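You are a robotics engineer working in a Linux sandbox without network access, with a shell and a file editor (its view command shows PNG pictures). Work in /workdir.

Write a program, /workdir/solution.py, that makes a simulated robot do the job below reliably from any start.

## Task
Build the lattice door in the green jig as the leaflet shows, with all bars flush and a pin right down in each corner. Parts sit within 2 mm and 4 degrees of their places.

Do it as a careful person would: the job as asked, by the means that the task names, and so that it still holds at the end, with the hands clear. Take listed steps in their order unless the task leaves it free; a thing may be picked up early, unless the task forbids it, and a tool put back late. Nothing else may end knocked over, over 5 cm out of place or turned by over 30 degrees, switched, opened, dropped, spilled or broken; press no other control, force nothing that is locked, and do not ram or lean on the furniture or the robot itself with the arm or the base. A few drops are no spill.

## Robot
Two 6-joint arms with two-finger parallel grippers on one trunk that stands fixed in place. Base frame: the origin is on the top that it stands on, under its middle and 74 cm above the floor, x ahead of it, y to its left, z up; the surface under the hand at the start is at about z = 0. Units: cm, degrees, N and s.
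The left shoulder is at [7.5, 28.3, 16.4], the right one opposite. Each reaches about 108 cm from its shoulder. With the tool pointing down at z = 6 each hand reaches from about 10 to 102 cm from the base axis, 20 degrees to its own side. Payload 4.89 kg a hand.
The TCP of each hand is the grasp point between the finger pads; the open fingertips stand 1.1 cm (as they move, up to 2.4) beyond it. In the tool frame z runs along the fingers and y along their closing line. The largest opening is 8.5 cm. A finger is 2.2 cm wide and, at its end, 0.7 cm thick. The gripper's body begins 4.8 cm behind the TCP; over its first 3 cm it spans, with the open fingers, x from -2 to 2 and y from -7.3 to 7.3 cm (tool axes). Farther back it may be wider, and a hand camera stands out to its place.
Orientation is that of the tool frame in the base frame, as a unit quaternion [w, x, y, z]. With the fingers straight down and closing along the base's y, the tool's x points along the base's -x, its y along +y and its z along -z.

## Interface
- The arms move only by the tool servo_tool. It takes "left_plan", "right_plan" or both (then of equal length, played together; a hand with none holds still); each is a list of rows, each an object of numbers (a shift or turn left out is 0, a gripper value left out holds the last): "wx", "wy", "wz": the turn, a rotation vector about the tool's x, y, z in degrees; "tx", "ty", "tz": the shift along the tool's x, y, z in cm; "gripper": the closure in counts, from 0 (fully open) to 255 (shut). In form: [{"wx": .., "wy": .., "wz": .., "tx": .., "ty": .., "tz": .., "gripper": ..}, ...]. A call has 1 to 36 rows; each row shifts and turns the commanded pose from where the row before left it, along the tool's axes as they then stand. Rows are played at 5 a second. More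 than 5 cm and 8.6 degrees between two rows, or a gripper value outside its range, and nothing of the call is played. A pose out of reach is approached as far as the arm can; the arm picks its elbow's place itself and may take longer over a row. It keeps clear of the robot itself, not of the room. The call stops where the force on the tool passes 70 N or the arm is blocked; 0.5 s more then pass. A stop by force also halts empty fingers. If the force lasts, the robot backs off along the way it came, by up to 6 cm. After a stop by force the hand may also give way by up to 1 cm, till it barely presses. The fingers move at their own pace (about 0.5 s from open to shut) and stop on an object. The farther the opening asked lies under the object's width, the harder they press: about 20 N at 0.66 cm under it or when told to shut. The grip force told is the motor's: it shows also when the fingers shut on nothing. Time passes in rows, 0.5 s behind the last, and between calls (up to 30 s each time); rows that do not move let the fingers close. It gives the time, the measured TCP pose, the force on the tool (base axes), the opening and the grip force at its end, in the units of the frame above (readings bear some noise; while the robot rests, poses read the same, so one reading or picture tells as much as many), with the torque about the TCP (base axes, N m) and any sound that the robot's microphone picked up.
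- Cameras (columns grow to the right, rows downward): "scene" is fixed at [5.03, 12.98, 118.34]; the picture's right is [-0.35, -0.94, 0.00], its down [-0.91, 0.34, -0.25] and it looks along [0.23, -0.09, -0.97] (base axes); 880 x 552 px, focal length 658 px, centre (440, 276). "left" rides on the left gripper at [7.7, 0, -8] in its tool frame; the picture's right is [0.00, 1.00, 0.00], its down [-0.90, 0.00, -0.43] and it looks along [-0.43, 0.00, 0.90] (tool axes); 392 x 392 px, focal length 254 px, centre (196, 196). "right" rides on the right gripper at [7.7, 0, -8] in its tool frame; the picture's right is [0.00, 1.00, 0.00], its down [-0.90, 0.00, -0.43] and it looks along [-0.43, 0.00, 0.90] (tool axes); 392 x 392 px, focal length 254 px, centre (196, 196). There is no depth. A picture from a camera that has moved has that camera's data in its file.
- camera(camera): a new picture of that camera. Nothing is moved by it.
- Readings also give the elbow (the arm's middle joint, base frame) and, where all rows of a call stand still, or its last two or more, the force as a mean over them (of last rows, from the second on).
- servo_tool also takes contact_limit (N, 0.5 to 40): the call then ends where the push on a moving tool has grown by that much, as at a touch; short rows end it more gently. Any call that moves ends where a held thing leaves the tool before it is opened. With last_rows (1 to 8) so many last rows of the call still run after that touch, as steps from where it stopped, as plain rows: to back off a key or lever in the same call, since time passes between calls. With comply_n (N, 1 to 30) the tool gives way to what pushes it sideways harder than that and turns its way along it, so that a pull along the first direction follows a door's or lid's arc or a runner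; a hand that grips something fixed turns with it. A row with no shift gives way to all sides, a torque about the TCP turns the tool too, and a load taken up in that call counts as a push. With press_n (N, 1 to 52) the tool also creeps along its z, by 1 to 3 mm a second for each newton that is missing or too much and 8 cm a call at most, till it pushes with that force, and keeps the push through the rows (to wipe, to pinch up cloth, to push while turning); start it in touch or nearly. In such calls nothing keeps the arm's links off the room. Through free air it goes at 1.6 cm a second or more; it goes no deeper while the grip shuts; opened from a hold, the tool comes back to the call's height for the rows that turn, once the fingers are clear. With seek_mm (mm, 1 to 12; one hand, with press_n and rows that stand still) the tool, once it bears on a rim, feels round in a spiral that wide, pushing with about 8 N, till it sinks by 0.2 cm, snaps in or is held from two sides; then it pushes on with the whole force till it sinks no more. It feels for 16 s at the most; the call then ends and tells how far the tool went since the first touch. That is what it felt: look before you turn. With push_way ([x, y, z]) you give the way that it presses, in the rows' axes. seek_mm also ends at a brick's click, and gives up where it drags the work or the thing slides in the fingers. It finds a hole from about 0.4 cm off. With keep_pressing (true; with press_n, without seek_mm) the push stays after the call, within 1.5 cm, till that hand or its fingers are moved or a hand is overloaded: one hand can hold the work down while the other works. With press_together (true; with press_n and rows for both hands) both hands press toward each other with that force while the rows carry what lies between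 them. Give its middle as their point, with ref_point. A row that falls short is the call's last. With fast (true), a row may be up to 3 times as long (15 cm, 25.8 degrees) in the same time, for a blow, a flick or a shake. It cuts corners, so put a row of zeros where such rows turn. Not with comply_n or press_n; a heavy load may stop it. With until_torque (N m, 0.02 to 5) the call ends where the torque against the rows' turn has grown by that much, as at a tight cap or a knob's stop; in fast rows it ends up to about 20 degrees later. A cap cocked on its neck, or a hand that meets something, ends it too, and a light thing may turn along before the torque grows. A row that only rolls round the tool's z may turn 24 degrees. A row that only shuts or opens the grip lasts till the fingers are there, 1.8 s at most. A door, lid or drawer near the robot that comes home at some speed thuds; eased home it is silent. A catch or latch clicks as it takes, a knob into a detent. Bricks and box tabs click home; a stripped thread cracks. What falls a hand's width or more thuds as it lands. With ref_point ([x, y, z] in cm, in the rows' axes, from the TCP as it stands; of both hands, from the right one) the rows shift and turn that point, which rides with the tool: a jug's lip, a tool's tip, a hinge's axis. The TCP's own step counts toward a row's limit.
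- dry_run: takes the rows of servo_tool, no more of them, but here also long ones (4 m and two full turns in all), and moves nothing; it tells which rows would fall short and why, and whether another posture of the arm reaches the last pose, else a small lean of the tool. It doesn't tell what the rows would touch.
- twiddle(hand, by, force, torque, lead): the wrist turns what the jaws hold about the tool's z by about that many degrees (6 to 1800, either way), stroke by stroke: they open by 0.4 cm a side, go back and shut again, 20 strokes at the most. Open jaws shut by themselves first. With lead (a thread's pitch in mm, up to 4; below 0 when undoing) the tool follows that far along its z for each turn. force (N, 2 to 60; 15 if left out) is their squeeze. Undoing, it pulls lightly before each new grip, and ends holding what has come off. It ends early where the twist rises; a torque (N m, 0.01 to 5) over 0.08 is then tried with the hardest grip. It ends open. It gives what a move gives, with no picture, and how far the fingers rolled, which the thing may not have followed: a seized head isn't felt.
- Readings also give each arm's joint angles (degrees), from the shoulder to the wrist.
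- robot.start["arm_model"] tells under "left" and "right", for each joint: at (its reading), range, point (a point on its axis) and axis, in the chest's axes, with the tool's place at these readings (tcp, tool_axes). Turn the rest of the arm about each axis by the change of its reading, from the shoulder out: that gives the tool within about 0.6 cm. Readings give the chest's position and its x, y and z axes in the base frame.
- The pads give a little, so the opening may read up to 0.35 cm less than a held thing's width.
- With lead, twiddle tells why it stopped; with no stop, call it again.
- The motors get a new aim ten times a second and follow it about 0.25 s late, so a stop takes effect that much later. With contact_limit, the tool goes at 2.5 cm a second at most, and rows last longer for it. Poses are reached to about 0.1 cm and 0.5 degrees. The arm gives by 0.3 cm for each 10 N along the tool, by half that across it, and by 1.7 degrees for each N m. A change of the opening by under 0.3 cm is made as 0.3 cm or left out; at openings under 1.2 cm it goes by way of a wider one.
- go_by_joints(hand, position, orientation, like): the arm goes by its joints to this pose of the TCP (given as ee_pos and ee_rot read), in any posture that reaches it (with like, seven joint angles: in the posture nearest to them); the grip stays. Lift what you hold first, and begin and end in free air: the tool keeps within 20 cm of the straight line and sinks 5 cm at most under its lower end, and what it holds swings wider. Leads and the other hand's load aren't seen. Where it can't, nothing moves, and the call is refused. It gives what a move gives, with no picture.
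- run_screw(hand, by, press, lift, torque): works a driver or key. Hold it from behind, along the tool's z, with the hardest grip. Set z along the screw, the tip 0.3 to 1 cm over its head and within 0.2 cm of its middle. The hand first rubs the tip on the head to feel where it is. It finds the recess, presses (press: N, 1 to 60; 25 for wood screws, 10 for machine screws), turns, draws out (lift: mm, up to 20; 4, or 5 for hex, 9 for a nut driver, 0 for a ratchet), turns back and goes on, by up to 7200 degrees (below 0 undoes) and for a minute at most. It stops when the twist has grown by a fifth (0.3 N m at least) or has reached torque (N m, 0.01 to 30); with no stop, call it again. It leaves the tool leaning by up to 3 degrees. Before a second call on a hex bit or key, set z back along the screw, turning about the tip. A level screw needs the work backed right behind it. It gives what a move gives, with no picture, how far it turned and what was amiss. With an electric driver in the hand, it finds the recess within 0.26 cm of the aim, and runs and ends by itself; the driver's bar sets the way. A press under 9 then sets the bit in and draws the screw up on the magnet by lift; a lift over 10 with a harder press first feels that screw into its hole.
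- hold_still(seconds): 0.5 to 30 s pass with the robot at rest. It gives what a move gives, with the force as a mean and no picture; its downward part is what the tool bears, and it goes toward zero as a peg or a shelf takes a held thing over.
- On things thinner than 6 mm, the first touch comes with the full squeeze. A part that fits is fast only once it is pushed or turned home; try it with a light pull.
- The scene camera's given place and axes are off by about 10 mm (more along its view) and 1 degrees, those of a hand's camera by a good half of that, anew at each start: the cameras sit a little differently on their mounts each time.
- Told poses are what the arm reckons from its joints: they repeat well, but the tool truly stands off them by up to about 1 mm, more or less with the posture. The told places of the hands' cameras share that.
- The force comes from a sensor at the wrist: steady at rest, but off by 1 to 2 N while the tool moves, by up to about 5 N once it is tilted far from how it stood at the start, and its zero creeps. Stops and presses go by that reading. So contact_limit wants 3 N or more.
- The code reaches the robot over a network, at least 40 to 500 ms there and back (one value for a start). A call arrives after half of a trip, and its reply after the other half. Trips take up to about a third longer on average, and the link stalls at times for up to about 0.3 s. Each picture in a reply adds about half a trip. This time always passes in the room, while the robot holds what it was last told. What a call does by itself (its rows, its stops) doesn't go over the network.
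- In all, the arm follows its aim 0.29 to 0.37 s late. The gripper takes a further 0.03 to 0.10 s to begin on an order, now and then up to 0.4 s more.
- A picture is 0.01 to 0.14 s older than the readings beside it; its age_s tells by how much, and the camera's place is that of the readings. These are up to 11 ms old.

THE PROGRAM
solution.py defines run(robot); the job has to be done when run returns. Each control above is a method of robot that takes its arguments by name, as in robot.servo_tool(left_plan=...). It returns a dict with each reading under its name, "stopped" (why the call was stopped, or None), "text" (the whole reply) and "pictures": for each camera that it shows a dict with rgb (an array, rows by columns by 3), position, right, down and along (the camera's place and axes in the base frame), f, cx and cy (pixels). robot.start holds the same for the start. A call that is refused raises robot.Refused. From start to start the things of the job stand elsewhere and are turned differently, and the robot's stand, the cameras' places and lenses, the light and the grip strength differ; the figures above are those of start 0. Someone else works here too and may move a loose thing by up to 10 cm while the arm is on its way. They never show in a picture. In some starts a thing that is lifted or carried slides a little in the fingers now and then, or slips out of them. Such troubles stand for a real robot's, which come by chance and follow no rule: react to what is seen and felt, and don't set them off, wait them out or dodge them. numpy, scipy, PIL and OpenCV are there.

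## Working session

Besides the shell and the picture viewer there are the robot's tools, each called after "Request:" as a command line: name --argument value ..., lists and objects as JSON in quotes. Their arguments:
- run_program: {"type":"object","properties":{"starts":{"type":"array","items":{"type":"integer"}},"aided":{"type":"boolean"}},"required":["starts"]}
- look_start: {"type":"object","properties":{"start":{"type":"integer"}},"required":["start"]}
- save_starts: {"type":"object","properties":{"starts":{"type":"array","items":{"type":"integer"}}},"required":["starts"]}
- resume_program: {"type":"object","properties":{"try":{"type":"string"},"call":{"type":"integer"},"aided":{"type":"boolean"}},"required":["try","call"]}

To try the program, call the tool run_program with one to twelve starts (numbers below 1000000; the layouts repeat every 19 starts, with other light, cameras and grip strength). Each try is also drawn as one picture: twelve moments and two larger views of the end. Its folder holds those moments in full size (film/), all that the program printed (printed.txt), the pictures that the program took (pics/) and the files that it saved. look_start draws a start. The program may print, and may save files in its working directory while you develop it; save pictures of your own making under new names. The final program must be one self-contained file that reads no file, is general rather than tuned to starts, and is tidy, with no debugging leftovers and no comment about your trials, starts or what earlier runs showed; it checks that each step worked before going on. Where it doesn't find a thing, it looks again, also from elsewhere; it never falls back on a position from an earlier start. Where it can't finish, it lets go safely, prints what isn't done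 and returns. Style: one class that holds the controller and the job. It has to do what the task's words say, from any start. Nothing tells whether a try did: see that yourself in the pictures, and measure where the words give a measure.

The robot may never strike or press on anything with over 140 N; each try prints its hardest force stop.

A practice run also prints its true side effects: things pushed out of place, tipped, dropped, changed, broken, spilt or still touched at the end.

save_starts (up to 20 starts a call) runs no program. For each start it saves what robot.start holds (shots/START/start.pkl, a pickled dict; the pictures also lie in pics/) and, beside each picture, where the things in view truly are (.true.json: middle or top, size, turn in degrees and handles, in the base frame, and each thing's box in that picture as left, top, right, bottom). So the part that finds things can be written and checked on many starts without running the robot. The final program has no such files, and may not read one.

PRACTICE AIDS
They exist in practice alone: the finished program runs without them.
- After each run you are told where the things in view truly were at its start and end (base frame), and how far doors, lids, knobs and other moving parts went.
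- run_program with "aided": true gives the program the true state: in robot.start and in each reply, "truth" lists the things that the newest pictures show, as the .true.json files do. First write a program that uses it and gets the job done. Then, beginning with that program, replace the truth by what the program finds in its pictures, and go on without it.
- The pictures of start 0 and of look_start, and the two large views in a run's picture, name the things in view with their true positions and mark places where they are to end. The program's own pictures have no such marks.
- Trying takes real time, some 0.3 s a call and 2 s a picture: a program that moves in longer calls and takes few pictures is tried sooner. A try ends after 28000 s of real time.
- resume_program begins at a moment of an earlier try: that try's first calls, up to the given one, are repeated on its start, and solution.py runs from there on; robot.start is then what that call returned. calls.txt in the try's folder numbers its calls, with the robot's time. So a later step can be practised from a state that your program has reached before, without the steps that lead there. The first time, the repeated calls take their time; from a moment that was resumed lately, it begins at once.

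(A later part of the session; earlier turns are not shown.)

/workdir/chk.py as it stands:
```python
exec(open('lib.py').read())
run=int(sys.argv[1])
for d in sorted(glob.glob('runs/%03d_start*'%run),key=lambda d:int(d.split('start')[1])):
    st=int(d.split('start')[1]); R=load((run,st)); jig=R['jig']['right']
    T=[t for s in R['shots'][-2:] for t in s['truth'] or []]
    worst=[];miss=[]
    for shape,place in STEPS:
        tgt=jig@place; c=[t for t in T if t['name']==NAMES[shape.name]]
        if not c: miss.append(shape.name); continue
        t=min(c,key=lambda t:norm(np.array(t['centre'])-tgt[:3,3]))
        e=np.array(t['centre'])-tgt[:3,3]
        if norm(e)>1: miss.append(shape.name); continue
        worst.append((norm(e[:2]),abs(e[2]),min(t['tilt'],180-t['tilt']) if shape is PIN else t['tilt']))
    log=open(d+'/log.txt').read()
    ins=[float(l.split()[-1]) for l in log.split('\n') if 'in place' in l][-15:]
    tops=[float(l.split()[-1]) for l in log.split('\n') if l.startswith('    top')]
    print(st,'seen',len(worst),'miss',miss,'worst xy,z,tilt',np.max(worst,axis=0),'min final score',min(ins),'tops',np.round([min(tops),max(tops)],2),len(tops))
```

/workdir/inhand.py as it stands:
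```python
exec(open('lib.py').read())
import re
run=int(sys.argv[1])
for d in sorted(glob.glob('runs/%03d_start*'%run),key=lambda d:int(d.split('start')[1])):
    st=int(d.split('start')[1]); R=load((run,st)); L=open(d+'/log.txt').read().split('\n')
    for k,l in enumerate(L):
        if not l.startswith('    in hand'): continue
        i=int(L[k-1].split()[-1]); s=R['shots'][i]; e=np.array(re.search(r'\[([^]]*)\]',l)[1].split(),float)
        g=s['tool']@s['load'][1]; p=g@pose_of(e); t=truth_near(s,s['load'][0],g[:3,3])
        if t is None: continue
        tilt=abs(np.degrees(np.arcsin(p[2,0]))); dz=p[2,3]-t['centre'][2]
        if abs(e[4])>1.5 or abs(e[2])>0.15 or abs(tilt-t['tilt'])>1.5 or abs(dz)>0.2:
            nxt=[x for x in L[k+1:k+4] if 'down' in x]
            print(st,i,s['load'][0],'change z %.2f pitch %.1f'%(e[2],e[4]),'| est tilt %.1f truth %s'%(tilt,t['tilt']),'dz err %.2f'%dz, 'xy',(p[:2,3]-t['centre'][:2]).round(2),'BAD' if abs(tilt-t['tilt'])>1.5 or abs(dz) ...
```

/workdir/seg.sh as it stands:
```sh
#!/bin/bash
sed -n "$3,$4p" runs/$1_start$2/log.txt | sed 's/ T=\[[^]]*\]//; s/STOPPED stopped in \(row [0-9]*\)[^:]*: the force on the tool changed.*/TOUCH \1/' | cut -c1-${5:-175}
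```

Request:
run_program --starts '[1024,1096,1083,1082,1063,1015,1059,1090,1067,1037,1006,1025]' --aided true

```text
start 1024: the program ran to its end; ended at 562 s after 296 calls; force stops 0; side effects: none; picture: runs/023_start1024/film.png
truly, at the start (base frame, cm): long frame stile middle [33.8, 22.8, 0.9], turned 1.0 degrees; short frame rail middle [46.5, -20.7, 0.9], turned -172.0 degrees; long frame stile middle [29.6, 28.9, 0.9], turned 0.0 degrees; short frame rail middle [36.6, -28.3, 0.9], turned 6.0 degrees; long lattice bar middle [39.1, 33.5, 0.6], turned 0.0 degrees; long lattice bar middle [38.9, 37.5, 0.6], turned 1.0 degrees; long lattice bar middle [40.8, 42.7, 0.6], turned -9.0 degrees; short lattice bar middle [38.8, -33.4, 0.6], turned 3.0 degrees; short lattice bar middle [41.7, -39.6, 0.6], turned 21.0 degrees; short lattice bar middle [33.9, -48.7, 0.6], turned 169.0 degrees; short lattice bar middle [50.3, 9.6, 0.6], turned -85.0 degrees; corner pin middle [33.1, -20.3, 1.6], turned 68.0 degrees; corner pin middle [24.0, -29.2, 2.0], turned -90.0 degrees; corner pin middle [24.0, -32.8, 2.0], turned -90.0 degrees; corner pin middle [18.0, -33.7, 1.6], turned -157.0 degrees; leaflet middle [67.7, 11.4, 13.3], turned -84.0 degrees
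truly, at the end (base frame, cm): long frame stile middle [26.3, 0.0, 2.1], turned 90.0 degrees; short frame rail middle [35.0, -13.7, 2.1], turned 180.0 degrees; long frame stile middle [43.7, 0.0, 2.1], turned -90.0 degrees; short frame rail middle [35.0, 13.7, 2.1], turned 0.0 degrees; long lattice bar middle [38.8, 0.0, 2.4], turned -90.0 degrees; long lattice bar middle [31.2, 0.0, 2.4], turned -90.0 degrees; long lattice bar middle [35.0, 0.0, 2.4], turned -90.0 degrees; short lattice bar middle [35.0, 4.4, 2.4], turned 0.0 degrees; short lattice bar middle [35.0, -8.4, 2.4], turned 0.0 degrees; short lattice bar middle [35.0, -4.4, 2.4], turned 180.0 degrees; short lattice bar middle [35.0, 8.4, 2.4], turned -180.0 degrees; corner pin middle [43.7, -13.7, 2.8], turned 66.0 degrees; corner pin middle [43.7, 13.7, 2.8], turned -43.0 degrees; corner pin middle [26.3, 13.7, 2.8], turned -24.0 degrees; corner pin middle [26.3, -13.7, 2.8], turned -112.0 degrees
built 15 ['  #296 r[15]  t=562 p=[50.84, -33.2, 57.89] F=[0.5, 0.6, -0.4] T=[-0.07, 0.05, -0.01] w=8.52/0.0  ', 'The door is built.', 'real 2014.3466563224792 calls 296']

start 1096: the program ran to its end; ended at 623 s after 320 calls; force stops 0; side effects: none; picture: runs/023_start1096/film.png
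truly, at the start (base frame, cm): long frame stile middle [30.4, 7.8, 0.9], turned 4.0 degrees; short frame rail middle [41.7, -36.6, 0.9], turned -1.0 degrees; long frame stile middle [41.0, 14.4, 0.9], turned 1.0 degrees; short frame rail middle [41.6, -43.2, 0.9], turned 6.0 degrees; long lattice bar middle [34.2, 18.6, 0.6], turned -1.0 degrees; long lattice bar middle [37.0, 22.5, 0.6], turned 0.0 degrees; long lattice bar middle [37.4, 31.2, 0.6], turned -167.0 degrees; short lattice bar middle [42.4, -48.6, 0.6], turned 1.0 degrees; short lattice bar middle [44.6, -52.5, 0.6], turned -5.0 degrees; short lattice bar middle [39.9, -65.5, 0.6], turned -96.0 degrees; short lattice bar middle [51.5, -5.4, 0.6], turned 100.0 degrees
truly, at the end (base frame, cm): long frame stile middle [43.7, -15.0, 2.1], turned -90.0 degrees; short frame rail middle [35.0, -1.3, 2.1], turned 0.0 degrees; long frame stile middle [26.3, -15.0, 2.1], turned 90.0 degrees; short frame rail middle [35.0, -28.7, 2.1], turned 180.0 degrees; long lattice bar middle [31.2, -15.0, 2.4], turned -90.0 degrees; long lattice bar middle [35.0, -15.0, 2.4], turned -90.0 degrees; long lattice bar middle [38.8, -15.0, 2.4], turned 90.0 degrees; short lattice bar middle [35.0, -19.4, 2.4], turned 0.0 degrees; short lattice bar middle [35.1, -6.7, 2.4], turned 0.0 degrees; short lattice bar middle [35.0, -10.6, 2.4], turned 0.0 degrees; short lattice bar middle [35.0, -23.4, 2.4], turned 0.0 degrees
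built 15 ['  #320 r[13]  t=623 p=[51.04, -33.25, 57.89] F=[-0.2, -0.1, -0.3] T=[0.02, -0.03, 0.0] w=8.53/0.0  head pan, tilt: [-16.2, 61.7]', 'The door is built.', 'real 2418.4629554748535 calls 320']

start 1083: the program ran to its end; ended at 682 s after 291 calls; force stops 0; side effects: none; picture: runs/023_start1083/film.png
truly, at the start (base frame, cm): long frame stile middle [28.6, 32.2, 0.9], turned 175.0 degrees; short frame rail middle [40.6, -14.2, 0.9], turned -22.0 degrees; long frame stile middle [37.0, 38.0, 0.9], turned 0.0 degrees; short frame rail middle [9.5, -22.0, 0.9], turned 107.0 degrees; long lattice bar middle [41.1, 43.2, 0.6], turned -174.0 degrees; long lattice bar middle [35.9, 48.1, 0.6], turned 1.0 degrees; long lattice bar middle [39.5, 55.0, 0.6], turned -16.0 degrees; short lattice bar middle [34.7, -21.8, 0.6], turned 1.0 degrees; short lattice bar middle [39.5, -26.2, 0.6], turned 6.0 degrees; short lattice bar middle [35.0, -39.6, 0.6], turned 104.0 degrees; short lattice bar middle [54.5, 6.6, 0.6], turned 101.0 degrees; corner pin middle [24.0, -15.6, 2.0], turned -90.0 degrees; corner pin middle [24.0, -19.2, 2.0], turned -90.0 degrees; corner pin middle [26.3, -24.8, 1.6], turned 102.0 degrees; corner pin middle [20.1, -33.5, 1.6], turned -59.0 degrees; leaflet middle [70.5, 15.0, 13.3], turned -90.0 degrees
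truly, at the end (base frame, cm): long frame stile middle [43.7, 10.0, 2.1], turned -90.0 degrees; short frame rail middle [35.0, 23.7, 2.1], turned 0.0 degrees; long frame stile middle [26.3, 10.0, 2.1], turned 90.0 degrees; short frame rail middle [35.0, -3.7, 2.1], turned -180.0 degrees; long lattice bar middle [31.2, 10.0, 2.4], turned 90.0 degrees; long lattice bar middle [38.8, 10.0, 2.4], turned -90.0 degrees; long lattice bar middle [35.0, 10.0, 2.4], turned -90.0 degrees; short lattice bar middle [35.0, 18.4, 2.4], turned 0.0 degrees; short lattice bar middle [35.0, 1.6, 2.4], turned 0.0 degrees; short lattice bar middle [35.0, 5.6, 2.4], turned -180.0 degrees; short lattice bar middle [35.0, 14.4, 2.4], turned -180.0 degrees; corner pin middle [26.3, 23.7, 2.8], turned -51.0 degrees; corner pin middle [43.7, 23.7, 2.8], turned -43.0 degrees; corner pin middle [26.3, -3.7, 2.8], turned -5.0 degrees
built 15 ['  #291 r[17]  t=681 p=[51.37, -33.05, 57.96] F=[0.9, 0.1, -0.9] T=[-0.04, 0.12, 0.0] w=8.47/0.1  ', 'The door is built.', 'real 2485.223879814148 calls 291']

start 1082: the program ran to its end; ended at 628 s after 316 calls; force stops 0; side effects: none; picture: runs/023_start1082/film.png
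truly, at the start (base frame, cm): long frame stile middle [26.8, 21.7, 0.9], turned 7.0 degrees; short frame rail middle [42.1, -21.4, 0.9], turned 178.0 degrees; long frame stile middle [36.6, 29.2, 0.9], turned -1.0 degrees; short frame rail middle [31.3, -52.2, 0.9], turned -178.0 degrees; long lattice bar middle [37.5, 33.4, 0.6], turned 0.0 degrees; long lattice bar middle [45.5, 37.7, 0.6], turned 177.0 degrees; long lattice bar middle [36.1, 49.8, 0.6], turned -145.0 degrees; short lattice bar middle [36.5, -28.6, 0.6], turned -25.0 degrees; short lattice bar middle [38.1, -37.7, 0.6], turned 4.0 degrees; short lattice bar middle [29.5, -43.4, 0.6], turned 14.0 degrees; short lattice bar middle [49.9, 2.1, 0.6], turned -105.0 degrees; corner pin middle [24.1, -19.8, 1.6], turned -76.0 degrees; corner pin middle [24.0, -29.2, 2.0], turned -90.0 degrees; corner pin middle [24.0, -32.8, 2.0], turned -90.0 degrees; corner pin middle [24.0, -36.4, 2.0], turned -90.0 degrees; leaflet middle [67.6, 2.5, 13.3], turned -84.0 degrees
truly, at the end (base frame, cm): long frame stile middle [43.7, 0.0, 2.1], turned -90.0 degrees; short frame rail middle [35.0, 13.7, 2.1], turned 0.0 degrees; long frame stile middle [26.3, 0.0, 2.1], turned 90.0 degrees; short frame rail middle [35.0, -13.7, 2.1], turned 180.0 degrees; long lattice bar middle [35.0, 0.0, 2.4], turned -90.0 degrees; long lattice bar middle [38.8, 0.0, 2.4], turned 90.0 degrees; long lattice bar middle [31.2, 0.0, 2.4], turned 90.0 degrees; short lattice bar middle [35.0, -8.4, 2.4], turned 0.0 degrees; short lattice bar middle [35.0, 8.4, 2.4], turned 0.0 degrees; short lattice bar middle [35.0, -4.4, 2.4], turned 0.0 degrees; short lattice bar middle [35.0, 4.4, 2.4], turned 180.0 degrees; corner pin middle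 [43.7, 13.7, 2.8], turned -30.0 degrees
built 15 ['  #316 r[17]  t=627 p=[50.82, -33.12, 57.59] F=[1.2, -0.3, -0.1] T=[0.04, 0.19, 0.01] w=8.5/0.0  ', 'The door is built.', 'real 2403.5503437519073 calls 316']

start 1063: the program ran to its end; ended at 645 s after 298 calls; force stops 0; side effects: none; picture: runs/023_start1063/film.png
truly, at the start (base frame, cm): long frame stile middle [26.8, 21.7, 0.9], turned 7.0 degrees; short frame rail middle [42.1, -21.4, 0.9], turned 178.0 degrees; long frame stile middle [36.6, 29.2, 0.9], turned -1.0 degrees; short frame rail middle [31.3, -52.2, 0.9], turned -178.0 degrees; long lattice bar middle [37.5, 33.4, 0.6], turned 0.0 degrees; long lattice bar middle [45.5, 37.7, 0.6], turned 177.0 degrees; long lattice bar middle [36.1, 49.8, 0.6], turned -145.0 degrees; short lattice bar middle [36.5, -28.6, 0.6], turned -25.0 degrees; short lattice bar middle [38.1, -37.7, 0.6], turned 4.0 degrees; short lattice bar middle [29.5, -43.4, 0.6], turned 14.0 degrees; short lattice bar middle [49.9, 2.1, 0.6], turned -105.0 degrees; corner pin middle [24.1, -19.8, 1.6], turned -76.0 degrees; corner pin middle [24.0, -29.2, 2.0], turned -90.0 degrees; corner pin middle [24.0, -32.8, 2.0], turned -90.0 degrees; corner pin middle [24.0, -36.4, 2.0], turned -90.0 degrees; leaflet middle [67.6, 2.5, 13.3], turned -84.0 degrees
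truly, at the end (base frame, cm): long frame stile middle [43.7, 0.0, 2.1], turned -90.0 degrees; short frame rail middle [35.0, 13.7, 2.1], turned 0.0 degrees; long frame stile middle [26.3, 0.0, 2.1], turned 90.0 degrees; short frame rail middle [35.0, -13.7, 2.1], turned 180.0 degrees; long lattice bar middle [38.8, 0.0, 2.4], turned -90.0 degrees; long lattice bar middle [35.0, 0.0, 2.4], turned 90.0 degrees; long lattice bar middle [31.2, 0.0, 2.4], turned 90.0 degrees; short lattice bar middle [35.0, 8.4, 2.4], turned 0.0 degrees; short lattice bar middle [35.0, -8.4, 2.4], turned 0.0 degrees; short lattice bar middle [35.0, -4.4, 2.4], turned 0.0 degrees; short lattice bar middle [35.0, 4.4, 2.4], turned -180.0 degrees; corner pin middle [43.7, 13.7, 2.8], turned -39.0 degrees
built 15 ['  #298 r[15]  t=645 p=[50.93, -33.27, 57.87] F=[1.4, 1.1, 0.3] T=[-0.18, 0.19, 0.0] w=8.52/0.2  ', 'The door is built.', 'real 2421.9132006168365 calls 298']

start 1015: the program ran to its end; ended at 648 s after 303 calls; force stops 0; side effects: none; picture: runs/023_start1015/film.png
truly, at the start (base frame, cm): long frame stile middle [35.1, 31.5, 0.9], turned 1.0 degrees; short frame rail middle [6.1, -17.6, 0.9], turned -67.0 degrees; long frame stile middle [34.4, 37.7, 0.9], turned 3.0 degrees; short frame rail middle [46.4, -14.5, 0.9], turned 174.0 degrees; long lattice bar middle [36.4, 43.0, 0.6], turned -1.0 degrees; long lattice bar middle [38.3, 46.5, 0.6], turned 2.0 degrees; long lattice bar middle [45.5, 50.8, 0.6], turned 2.0 degrees; short lattice bar middle [36.1, -22.4, 0.6], turned 2.0 degrees; short lattice bar middle [35.0, -26.3, 0.6], turned -2.0 degrees; short lattice bar middle [27.8, -37.1, 0.6], turned 174.0 degrees; short lattice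 bar middle [53.1, -1.6, 0.6], turned -97.0 degrees; corner pin middle [24.0, -15.6, 2.0], turned -90.0 degrees; corner pin middle [24.0, -19.2, 2.0], turned -90.0 degrees; corner pin middle [24.0, -22.8, 2.0], turned -90.0 degrees; corner pin middle [31.2, -31.3, 1.6], turned 143.0 degrees; leaflet middle [68.3, 21.6, 13.3], turned -91.0 degrees
truly, at the end (base frame, cm): long frame stile middle [43.7, 10.0, 2.1], turned -90.0 degrees; short frame rail middle [35.0, 23.6, 2.1], turned 0.0 degrees; long frame stile middle [26.3, 10.0, 2.1], turned 90.0 degrees; short frame rail middle [35.0, -3.7, 2.1], turned 180.0 degrees; long lattice bar middle [31.2, 10.0, 2.4], turned -90.0 degrees; long lattice bar middle [38.8, 10.0, 2.4], turned -90.0 degrees; long lattice bar middle [35.0, 10.0, 2.4], turned -90.0 degrees; short lattice bar middle [35.0, 1.6, 2.4], turned 0.0 degrees; short lattice bar middle [35.1, 18.4, 2.4], turned 0.0 degrees; short lattice bar middle [35.0, 5.6, 2.4], turned 180.0 degrees; short lattice bar middle [35.0, 14.4, 2.4], turned 180.0 degrees; corner pin middle [43.7, 23.7, 2.8], turned -75.0 degrees; corner pin middle [26.3, 23.7, 2.8], turned -45.0 degrees
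built 15 ['  #303 r[17]  t=648 p=[51.0, -33.24, 57.86] F=[-0.1, 0.8, 0.4] T=[-0.14, -0.01, -0.02] w=8.53/0.0  ', 'The door is built.', 'real 2516.3904671669006 calls 303']

start 1059: the program ran to its end; ended at 867 s after 417 calls; force stops 0; side effects: none; picture: runs/023_start1059/film.png
truly, at the start (base frame, cm): long frame stile middle [35.3, 37.0, 0.9], turned -179.0 degrees; short frame rail middle [16.9, -7.9, 0.9], turned 79.0 degrees; long frame stile middle [46.5, 11.0, 0.9], turned 4.0 degrees; short frame rail middle [38.5, -39.7, 0.9], turned 148.0 degrees; long lattice bar middle [32.6, 18.9, 0.6], turned -1.0 degrees; long lattice bar middle [30.1, 22.3, 0.6], turned 1.0 degrees; long lattice bar middle [43.3, 27.0, 0.6], turned -4.0 degrees; short lattice bar middle [45.1, -50.2, 0.6], turned -11.0 degrees; short lattice bar middle [34.7, -62.5, 0.6], turned -91.0 degrees; short lattice bar middle [41.8, -64.2, 0.6], turned -71.0 degrees; short lattice bar middle [52.2, -15.3, 0.6], turned -76.0 degrees; corner pin middle [24.0, -44.2, 2.0], turned -90.0 degrees; corner pin middle [24.0, -47.8, 2.0], turned -90.0 degrees; corner pin middle [17.3, -43.3, 1.6], turned -168.0 degrees; leaflet middle [69.2, -15.9, 13.3], turned -92.0 degrees
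truly, at the end (base frame, cm): long frame stile middle [26.3, -15.0, 2.1], turned 90.0 degrees; short frame rail middle [35.0, -1.3, 2.1], turned 0.0 degrees; long frame stile middle [43.7, -15.0, 2.1], turned -90.0 degrees; short frame rail middle [35.0, -28.7, 2.1], turned 180.0 degrees; long lattice bar middle [38.8, -15.0, 2.4], turned -90.0 degrees; long lattice bar middle [31.2, -15.0, 2.4], turned -90.0 degrees; long lattice bar middle [35.0, -15.0, 2.4], turned -90.0 degrees; short lattice bar middle [35.0, -6.7, 2.4], turned 0.0 degrees; short lattice bar middle [35.0, -19.5, 2.4], turned 0.0 degrees; short lattice bar middle [35.0, -23.5, 2.4], turned 0.0 degrees; short lattice bar middle [35.0, -10.6, 2.4], turned -180.0 degrees; corner pin middle [43.7, -28.7, 2.8], turned 1.0 degrees; corner pin middle [26.3, -28.7, 2.8], turned -113.0 degrees
built 15 ['  #417 r[13]  t=867 p=[50.95, -33.27, 57.94] F=[0.7, 0.1, -0.8] T=[-0.03, 0.14, -0.04] w=8.53/0.0  ', 'The door is built.', 'real 2994.3306488990784 calls 417']

start 1090: the program ran to its end; ended at 649 s after 333 calls; force stops 1, the hardest at 70 N; side effects: none; picture: runs/023_start1090/film.png
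truly, at the start (base frame, cm): long frame stile middle [39.6, 37.8, 0.9], turned 3.0 degrees; short frame rail middle [5.4, -24.2, 0.9], turned 103.0 degrees; long frame stile middle [35.5, 43.7, 0.9], turned 4.0 degrees; short frame rail middle [35.5, -10.5, 0.9], turned -16.0 degrees; long lattice bar middle [32.0, 48.2, 0.6], turned 0.0 degrees; long lattice bar middle [24.4, 52.7, 0.6], turned 179.0 degrees; long lattice bar middle [27.6, 66.2, 0.6], turned -5.0 degrees; short lattice bar middle [40.4, -17.1, 0.6], turned -2.0 degrees; short lattice bar middle [32.4, -21.8, 0.6], turned 3.0 degrees; short lattice bar middle [44.0, -31.0, 0.6], turned 45.0 degrees; short lattice bar middle [44.5, 22.0, 0.6], turned -83.0 degrees; corner pin middle [10.4, 5.1, 1.6], turned -132.0 degrees; corner pin middle [19.0, -14.2, 2.0], turned -90.0 degrees; corner pin middle [19.0, -17.8, 2.0], turned -90.0 degrees; corner pin middle [28.3, -25.5, 1.6], turned -78.0 degrees; leaflet middle [58.7, 8.3, 13.3], turned -89.0 degrees
truly, at the end (base frame, cm): long frame stile middle [38.7, 15.0, 2.1], turned -90.0 degrees; short frame rail middle [30.0, 1.3, 2.1], turned 180.0 degrees; long frame stile middle [21.3, 15.0, 2.1], turned 90.0 degrees; short frame rail middle [30.0, 28.7, 2.1], turned 0.0 degrees; long lattice bar middle [33.8, 15.0, 2.4], turned -90.0 degrees; long lattice bar middle [30.0, 15.0, 2.4], turned 90.0 degrees; long lattice bar middle [26.2, 15.0, 2.4], turned -90.0 degrees; short lattice bar middle [30.0, 6.6, 2.4], turned 0.0 degrees; short lattice bar middle [30.0, 23.4, 2.4], turned 0.0 degrees; short lattice bar middle [30.0, 19.3, 2.4], turned 0.0 degrees; short lattice bar middle [30.0, 10.5, 2.4], turned 0.0 degrees; corner pin middle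 [21.3, 1.3, 2.8], turned -136.0 degrees; corner pin middle [38.7, 28.7, 2.8], turned -71.0 degrees; corner pin middle [38.7, 1.3, 2.8], turned -53.0 degrees
built 15 ['  #333 r[22]  t=649 p=[50.89, -32.96, 57.67] F=[-0.5, 0.0, 0.1] T=[0.0, -0.07, 0.02] w=8.53/0.1  ', 'The door is built.', 'real 2408.6848096847534 calls 333']

start 1067: the program ran to its end; ended at 623 s after 326 calls; force stops 0; side effects: none; picture: runs/023_start1067/film.png
truly, at the start (base frame, cm): long frame stile middle [40.7, 21.3, 0.9], turned 4.0 degrees; short frame rail middle [42.5, -21.3, 0.9], turned 1.0 degrees; long frame stile middle [39.4, 27.4, 0.9], turned 0.0 degrees; short frame rail middle [50.9, -26.3, 0.9], turned 178.0 degrees; long lattice bar middle [33.3, 32.4, 0.6], turned 5.0 degrees; long lattice bar middle [28.1, 40.6, 0.6], turned 2.0 degrees; long lattice bar middle [40.7, 45.1, 0.6], turned 175.0 degrees; short lattice bar middle [48.1, -31.1, 0.6], turned 5.0 degrees; short lattice bar middle [47.2, -37.3, 0.6], turned -174.0 degrees; short lattice bar middle [33.7, -50.7, 0.6], turned 167.0 degrees; short lattice bar middle [51.7, -3.8, 0.6], turned -104.0 degrees; corner pin middle [9.1, -11.2, 1.6], turned -161.0 degrees; corner pin middle [24.0, -25.5, 2.0], turned -72.0 degrees; corner pin middle [15.9, -19.5, 1.6], turned -164.0 degrees; corner pin middle [24.3, -41.7, 1.6], turned 48.0 degrees; leaflet middle [69.6, 1.6, 13.3], turned -90.0 degrees
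truly, at the end (base frame, cm): long frame stile middle [43.7, 0.0, 2.1], turned -90.0 degrees; short frame rail middle [35.0, -13.7, 2.1], turned 180.0 degrees; long frame stile middle [26.3, 0.0, 2.1], turned 90.0 degrees; short frame rail middle [35.0, 13.7, 2.1], turned 0.0 degrees; long lattice bar middle [31.2, 0.0, 2.4], turned -90.0 degrees; long lattice bar middle [35.0, 0.0, 2.4], turned -90.0 degrees; long lattice bar middle [38.8, 0.0, 2.4], turned 90.0 degrees; short lattice bar middle [35.0, 8.3, 2.4], turned 0.0 degrees; short lattice bar middle [35.1, -8.5, 2.4], turned 180.0 degrees; short lattice bar middle [35.0, -4.4, 2.4], turned 180.0 degrees; short lattice bar middle [35.0, 4.4, 2.4], turned 180.0 degrees; corner pin middle [43.7, 13.7, 2.8], turned -166.0 degrees; corner pin middle [26.3, 13.7, 2.8], turned -24.0 degrees; corner pin middle [26.3, -13.7, 2.8], turned -165.0 degrees; corner pin middle [43.7, -13.7, 2.8], turned 114.0 degrees
built 15 ['  #326 r[15]  t=623 p=[51.01, -33.16, 57.83] F=[-1.1, 0.4, 0.0] T=[-0.08, -0.15, -0.01] w=8.52/0.1  ', 'The door is built.', 'real 2227.713689804077 calls 326']

start 1037: the program ran to its end; ended at 679 s after 339 calls; force stops 0; side effects: none; picture: runs/023_start1037/film.png
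truly, at the start (base frame, cm): long frame stile middle [28.0, 30.1, 0.9], turned 0.0 degrees; short frame rail middle [7.8, -16.6, 0.9], turned -93.0 degrees; long frame stile middle [38.2, 36.1, 0.9], turned 6.0 degrees; short frame rail middle [44.0, -17.6, 0.9], turned 6.0 degrees; long lattice bar middle [32.7, 43.3, 0.6], turned 176.0 degrees; long lattice bar middle [45.4, 48.4, 0.6], turned 1.0 degrees; long lattice bar middle [35.4, 61.6, 0.6], turned 41.0 degrees; short lattice bar middle [44.3, -24.6, 0.6], turned 1.0 degrees; short lattice bar middle [47.2, -31.5, 0.6], turned -167.0 degrees; short lattice bar middle [40.0, -44.6, 0.6], turned -139.0 degrees; short lattice bar middle [49.4, 7.0, 0.6], turned -90.0 degrees; corner pin middle [19.9, -5.2, 1.6], turned -85.0 degrees; corner pin middle [24.0, -19.2, 2.0], turned -90.0 degrees; corner pin middle [24.0, -22.8, 2.0], turned -90.0 degrees; corner pin middle [24.0, -26.4, 2.0], turned -90.0 degrees; leaflet middle [63.5, 8.7, 13.3], turned -90.0 degrees
truly, at the end (base frame, cm): long frame stile middle [43.7, 10.0, 2.1], turned -90.0 degrees; short frame rail middle [35.0, -3.7, 2.1], turned 180.0 degrees; long frame stile middle [26.3, 10.0, 2.1], turned 90.0 degrees; short frame rail middle [35.0, 23.7, 2.1], turned 0.0 degrees; long lattice bar middle [31.3, 10.0, 2.4], turned 90.0 degrees; long lattice bar middle [35.0, 10.0, 2.4], turned -90.0 degrees; long lattice bar middle [38.8, 10.0, 2.4], turned -90.0 degrees; short lattice bar middle [35.0, 1.6, 2.4], turned 0.0 degrees; short lattice bar middle [35.0, 14.4, 2.4], turned 180.0 degrees; short lattice bar middle [35.1, 18.4, 2.4], turned 0.0 degrees; short lattice bar middle [35.0, 5.6, 2.4], turned 0.0 degrees; corner pin middle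 [43.7, -3.7, 2.8], turned -104.0 degrees; corner pin middle [26.3, -3.6, 2.8], turned -61.0 degrees
built 15 ['  #339 r[17]  t=679 p=[51.31, -33.12, 57.83] F=[0.2, -0.2, -0.1] T=[0.05, 0.0, 0.01] w=8.52/0.1  ', 'The door is built.', 'real 2572.0577409267426 calls 339']

start 1006: the program ran to its end; ended at 564 s after 306 calls; force stops 0; side effects: none; picture: runs/023_start1006/film.png
truly, at the start (base frame, cm): long frame stile middle [26.8, 21.7, 0.9], turned 7.0 degrees; short frame rail middle [42.1, -21.4, 0.9], turned 178.0 degrees; long frame stile middle [36.6, 29.2, 0.9], turned -1.0 degrees; short frame rail middle [31.3, -52.2, 0.9], turned -178.0 degrees; long lattice bar middle [37.5, 33.4, 0.6], turned 0.0 degrees; long lattice bar middle [45.5, 37.7, 0.6], turned 177.0 degrees; long lattice bar middle [36.1, 49.8, 0.6], turned -145.0 degrees; short lattice bar middle [36.5, -28.6, 0.6], turned -25.0 degrees; short lattice bar middle [38.1, -37.7, 0.6], turned 4.0 degrees; short lattice bar middle [29.5, -43.4, 0.6], turned 14.0 degrees; short lattice bar middle [49.9, 2.1, 0.6], turned -105.0 degrees; corner pin middle [24.1, -19.8, 1.6], turned -76.0 degrees; corner pin middle [24.0, -29.2, 2.0], turned -90.0 degrees; corner pin middle [24.0, -32.8, 2.0], turned -90.0 degrees; leaflet middle [67.6, 2.5, 13.3], turned -84.0 degrees
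truly, at the end (base frame, cm): long frame stile middle [43.7, 0.0, 2.1], turned -90.0 degrees; short frame rail middle [35.0, 13.7, 2.1], turned 0.0 degrees; long frame stile middle [26.3, 0.0, 2.1], turned 90.0 degrees; short frame rail middle [35.0, -13.7, 2.1], turned -180.0 degrees; long lattice bar middle [35.0, 0.0, 2.4], turned -90.0 degrees; long lattice bar middle [31.2, 0.0, 2.4], turned 90.0 degrees; long lattice bar middle [38.8, 0.0, 2.4], turned 90.0 degrees; short lattice bar middle [35.0, -8.4, 2.4], turned 0.0 degrees; short lattice bar middle [35.1, 8.4, 2.4], turned 0.0 degrees; short lattice bar middle [35.0, -4.4, 2.4], turned 0.0 degrees; short lattice bar middle [35.0, 4.4, 2.4], turned -180.0 degrees; corner pin middle [43.7, 13.7, 2.8], turned -39.0 degrees
built 15 ['  #306 r[15]  t=564 p=[50.9, -33.37, 57.79] F=[0.7, -0.5, 0.2] T=[0.09, 0.1, -0.01] w=8.52/0.0  ', 'The door is built.', 'real 2055.1135430336 calls 306']

start 1025: the program ran to its end; ended at 615 s after 315 calls; force stops 0; side effects: none; picture: runs/023_start1025/film.png
truly, at the start (base frame, cm): long frame stile middle [26.8, 21.7, 0.9], turned 7.0 degrees; short frame rail middle [42.1, -21.4, 0.9], turned 178.0 degrees; long frame stile middle [36.6, 29.2, 0.9], turned -1.0 degrees; short frame rail middle [31.3, -52.2, 0.9], turned -178.0 degrees; long lattice bar middle [37.5, 33.4, 0.6], turned 0.0 degrees; long lattice bar middle [45.5, 37.7, 0.6], turned 177.0 degrees; long lattice bar middle [36.1, 49.8, 0.6], turned -145.0 degrees; short lattice bar middle [36.5, -28.6, 0.6], turned -25.0 degrees; short lattice bar middle [38.1, -37.7, 0.6], turned 4.0 degrees; short lattice bar middle [29.5, -43.4, 0.6], turned 14.0 degrees; short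 lattice bar middle [49.9, 2.1, 0.6], turned -105.0 degrees; corner pin middle [24.1, -19.8, 1.6], turned -76.0 degrees; corner pin middle [24.0, -29.2, 2.0], turned -90.0 degrees; corner pin middle [24.0, -32.8, 2.0], turned -90.0 degrees; corner pin middle [24.0, -36.4, 2.0], turned -90.0 degrees; leaflet middle [67.6, 2.5, 13.3], turned -84.0 degrees
truly, at the end (base frame, cm): long frame stile middle [43.7, 0.0, 2.1], turned -90.0 degrees; short frame rail middle [35.0, 13.7, 2.1], turned 0.0 degrees; long frame stile middle [26.3, 0.0, 2.1], turned 90.0 degrees; short frame rail middle [35.0, -13.7, 2.1], turned 180.0 degrees; long lattice bar middle [35.0, 0.0, 2.4], turned -90.0 degrees; long lattice bar middle [38.8, 0.0, 2.4], turned 90.0 degrees; long lattice bar middle [31.2, 0.0, 2.4], turned 90.0 degrees; short lattice bar middle [35.0, -8.5, 2.4], turned 0.0 degrees; short lattice bar middle [35.0, 8.4, 2.4], turned 0.0 degrees; short lattice bar middle [35.0, -4.4, 2.4], turned 0.0 degrees; short lattice bar middle [35.0, 4.4, 2.4], turned 180.0 degrees; corner pin middle [43.7, 13.7, 2.8], turned -45.0 degrees
built 15 ['  #315 r[15]  t=615 p=[51.25, -33.02, 57.79] F=[-0.1, -0.1, -0.1] T=[-0.01, -0.01, -0.01] w=8.53/0.0  ', 'The door is built.', 'real 2244.522627353668 calls 315']
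```

```bash
cd /workdir; ls runs | tail -16 | tr '\n' ' '; echo; python chk.py 23; grep -n '70 N\|overload\|passed' runs/023_start1090/log.txt | cut -c1-300
```

```text
017_start28 017_start29 017_start30 017_start31 023_start1006 023_start1015 023_start1024 023_start1025 023_start1037 023_start1059 023_start1063 023_start1067 023_start1082 023_start1083 023_start1090 023_start1096 
1006 seen 15 miss [] worst xy,z,tilt [0.129 0.    0.   ] min final score 0.64 tops [-0.04  0.01] 15
1015 seen 15 miss [] worst xy,z,tilt [0.135 0.001 0.   ] min final score 0.64 tops [-0.04  0.01] 15
1024 seen 15 miss [] worst xy,z,tilt [0.047 0.001 0.   ] min final score 0.56 tops [-0.07  0.01] 15
1025 seen 15 miss [] worst xy,z,tilt [0.092 0.    0.   ] min final score 0.63 tops [-0.07  0.02] 15
1037 seen 15 miss [] worst xy,z,tilt [0.098 0.001 1.   ] min final score 0.66 tops [-0.06  0.01] 15
1059 seen 15 miss [] worst xy,z,tilt [0.095 0.001 2.   ] min final score 0.55 tops [-0.04  0.02] 15
1063 seen 15 miss [] worst xy,z,tilt [0.046 0.    0.   ] min final score 0.62 tops [-0.08  0.  ] 15
1067 seen 15 miss [] worst xy,z,tilt [0.211 0.001 0.   ] min final score 0.5 tops [-0.08  0.02] 15
1082 seen 15 miss [] worst xy,z,tilt [0.069 0.    0.   ] min final score 0.36 tops [-0.07 -0.01] 18
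1083 seen 15 miss [] worst xy,z,tilt [0.085 0.002 0.   ] min final score 0.65 tops [-0.09  0.  ] 15
1090 seen 15 miss [] worst xy,z,tilt [0.085 0.002 0.   ] min final score 0.36 tops [-0.06  0.01] 16
1096 seen 15 miss [] worst xy,z,tilt [0.175 0.001 0.   ] min final score 0.6 tops [-0.08  0.01] 15
82:  #68 l[12] {'contact_limit': 7} t=108 p=[21.34, 15.06, 4.65] F=[-0.5, 0.2, -0.1] T=[-0.06, -0.04, 0.03] w=2.61/44.5 STOPPED stopped in row 12 (left hand): the force on the tool passed its limit at 70 N (the reading 
```

```bash
cd /workdir && python inhand.py 23; for d in runs/023_start*; do echo "$d: seen $(grep '^    seen' $d/log.txt | awk '{print $NF}' | sort -n | head -8 | tr '\n' ' ') | late $(grep '^    late' $d/log.txt | awk '{printf "%.2f\n",$NF}' | sort -n | head -3 | tr '\n' ' ') | cal $(grep '^    \(left\|right\) \[' $d/log.txt | sed 's/.*\] \([0-9.]\{4\}\)[0-9]* \[.*/\1/' | tr '\n' ' ') | wig $(grep -c wiggled $d/log.txt) leaf $(grep -c 'leaflet None' $d/log.txt)"; done
```

```text
1025 78 short bar change z -0.40 pitch -3.0 | est tilt 2.7 truth 2 dz err -0.24 xy [ 0.06 -0.01]  ['-0.044', '0.788']
1037 64 long bar change z -0.18 pitch 0.5 | est tilt 0.7 truth 0 dz err 0.01 xy [0.01 0.02]  ['-0.041', '-0.']
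1059 56 stile change z 0.00 pitch 0.0 | est tilt 0.1 truth 136 dz err -0.00 xy [-0.02  0.06] BAD 
1059 57 stile change z 0.04 pitch -0.2 | est tilt 0.3 truth 45 dz err 0.04 xy [ 0.01 -0.03] BAD 
1067 30 stile change z -0.29 pitch -0.7 | est tilt 0.8 truth 0 dz err -0.08 xy [0.07 0.03]  ['-0.122', '-0.017']
1067 58 long bar change z -0.08 pitch -15.7 | est tilt 15.8 truth 16 dz err 0.01 xy [-0.01  0.  ]  
1083 33 rail change z -0.25 pitch -0.3 | est tilt 0.5 truth 0 dz err 0.03 xy [0.03 0.03]  ['0.017', '0.237']
1083 64 short bar change z -0.14 pitch -2.8 | est tilt 2.4 truth 1 dz err 0.05 xy [-0.09  0.03]  ['-0.002', '0.046']
1083 73 short bar change z -0.25 pitch -3.0 | est tilt 2.7 truth 2 dz err -0.01 xy [-0.02  0.09]  ['0.027', '0.446']
1090 25 stile change z -0.22 pitch -0.5 | est tilt 0.8 truth 0 dz err -0.05 xy [ 0.03 -0.  ]  ['-0.041', '0.659']
1090 33 rail change z -0.59 pitch -23.4 | est tilt 23.2 truth 29 dz err -0.24 xy [-0.11 -0.01] BAD 
1096 70 short bar change z -0.20 pitch 3.6 | est tilt 3.3 truth 2 dz err -0.05 xy [ 0.   -0.02]  
1096 74 short bar change z -0.16 pitch 2.9 | est tilt 3.1 truth 2 dz err -0.09 xy [ 0.   -0.07]  ['-0.044', '0.138']
1096 77 short bar change z -0.20 pitch -6.7 | est tilt 6.4 truth 2 dz err 0.01 xy [-0.18 -0.07] BAD 
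1096 78 short bar change z 0.00 pitch 0.0 | est tilt 0.3 truth 4 dz err 0.11 xy [-0.13 -0.12] BAD ['0.007', '0.685']
runs/023_start1006: seen 0.69 0.71 0.74 0.81 0.9 0.93 0.94 0.94  | late 0.00 0.77 0.78  | cal 0.81 0.87  | wig 5 leaf 0
runs/023_start1015: seen 0.04 0.06 0.54 0.54 0.62 0.65 0.68 0.75  | late 0.00 0.32 0.41  | cal 0.82 0.88  | wig 9 leaf 0
runs/023_start1024: seen 0.71 0.76 0.76 0.79 0.82 0.83 0.86 0.91  | late 0.54 0.62 0.64  | cal 0.86 0.87  | wig 3 leaf 0
runs/023_start1025: seen 0.03 0.04 0.05 0.13 0.74 0.74 0.77 0.86  | late 0.68 0.70 0.78  | cal 0.87 0.80  | wig 5 leaf 0
runs/023_start1037: seen 0.69 0.7 0.71 0.79 0.83 0.83 0.84 0.87  | late 0.10 0.53 0.55  | cal 0.86 0.85  | wig 11 leaf 0
runs/023_start1059: seen 0.0 0.0 0.0 0.01 0.01 0.03 0.05 0.2  | late 0.00 0.38 0.60  | cal 0.82 0.84  | wig 4 leaf 0
runs/023_start1063: seen 0.69 0.7 0.72 0.85 0.89 0.93 0.94 0.98  | late 0.50 0.71 0.74  | cal 0.83 0.85  | wig 8 leaf 0
runs/023_start1067: seen 0.78 0.81 0.83 0.84 0.86 0.9 0.93 0.93  | late 0.51 0.56 0.62  | cal 0.86 0.82  | wig 5 leaf 0
runs/023_start1082: seen 0.72 0.74 0.75 0.89 0.91 0.91 0.97 0.97  | late 0.00 0.51 0.60  | cal 0.81 0.87  | wig 4 leaf 0
runs/023_start1083: seen 0.65 0.67 0.69 0.82 0.84 0.9 0.93 0.93  | late 0.56 0.59 0.63  | cal 0.85 0.88  | wig 3 leaf 0
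runs/023_start1090: seen 0.72 0.74 0.79 0.87 0.91 0.92 0.92 0.95  | late 0.00 0.33 0.67  | cal 0.87 0.80  | wig 6 leaf 0
runs/023_start1096: seen 0.76 0.81 0.85 0.85 0.91 0.92 0.92 0.92  | late 0.63 0.70 0.71  | cal 0.87 0.88  | wig 7 leaf 0
```

```bash
cd /workdir && ls && wc -l src/* && ./seg.sh 023 1090 70 95
```

```text
__pycache__
build.sh
chk.py
cov.py
dimfit.py
ev.sh
exp
explore_base.py
f1.pkl
f1.py
f1r.pkl
f2.py
f3.py
f4.py
f4_0.pkl
f4_8.pkl
f5.py
f5_0.pkl
f5_8.pkl
f5b.py
f6.py
f6_0.pkl
f6_8.pkl
f7.py
f8.pkl
f8.py
f9.py
frompics.py
g1.py
inhand.py
lg.sh
lib.py
main.py
montage.py
old
ortho.py
pics
pm.py
r1.py
r2.py
r3.py
reach_S.pkl
rs.sh
runs
seg.sh
shots
solution.py
src
start0
stats.py
strip.py
stub.py
t.py
t0.py
t1.py
t2.py
t3.py
t4.py
t5.py
truth.py
view
  213 src/a_geometry.py
  261 src/b_vision.py
  204 src/c_find.py
  263 src/d_motion.py
  614 src/e_job.py
   69 src/z_dev.py
 1624 total
    seen [35.555 43.675  0.9    0.     0.001  3.771] 0.79
  #61 dry every row is in reach
    grasp 1.044135634087734 [ 0.    0.   -1.68  0.    0.    0.  ]
  #62 l[3]  t=93 p=[35.6, 43.6, 7.26] F=[-0.7, -0.1, 0.3] w=3.31/0.0  
  #63 shot 24
    late look 0.6713517743550861
  #64 l[10] {'contact_limit': 6} t=97 p=[35.58, 43.69, 2.56] F=[-0.5, -0.2, 0.9] w=3.31/0.1  
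    at grasp [-0.031  0.004  0.011  0.116  0.014  0.118]
  #65 l[1]  t=98 p=[35.59, 43.69, 2.56] F=[-0.38, -0.28, 1.08] w=2.61/44.9  
  #66 l[15]  t=102 p=[21.29, 15.03, 10.84] F=[-0.6, 0.6, -0.4] w=2.61/44.5  
  #67 shot 25
    in hand [ 0.    -0.028 -0.223 -0.002 -0.46  -0.039] 0.66 [-0.  0.  0.] 0.01
  #68 l[12] {'contact_limit': 7} t=108 p=[21.34, 15.06, 4.65] F=[-0.5, 0.2, -0.1] w=2.61/44.5 STOPPED stopped in row 12 (left hand): the force on the tool passed its limit at 
    down [-0.009 -0.041  0.659  0.084  0.582  0.096] 0
  #69 l[13] {'press_n': 7} t=111 p=[21.34, 15.1, 3.95] F=[-1.0, -0.7, 4.3] w=2.61/44.9  
    wiggled [ 0.041 -0.04  -0.041  0.083  0.258  0.014]
  #70 l[3]  t=113 p=[21.29, 15.14, 5.86] F=[-0.2, 0.0, -0.2] w=3.31/0.0  
  #71 l[1]  t=114 p=[21.3, 15.14, 5.86] F=[-0.25, -0.01, 0.11] w=0.0/35.6  
  #72 l[2] {'contact_limit': 10} t=115 p=[21.38, 14.79, 5.66] F=[-0.5, 0.0, 0.9] w=0.0/35.0  
  #73 l[5] {'press_n': 10} t=117 p=[21.36, 14.79, 5.38] F=[-1.7, 1.24, 8.02] w=0.0/34.6  
    top 0.006870228873350648
== done stile at call 73 (real 339 s, cpu 15 s)
  #74 l[14]  t=121 p=[41.63, 37.84, 17.37] F=[-0.3, -0.1, 0.6] w=8.53/0.2  
  #75 shot 26
    leads [(0.89, 39.6, 37.8, 2)]
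    seen [39.646 37.778  0.9    0.    -0.001  2.582] 0.87
```

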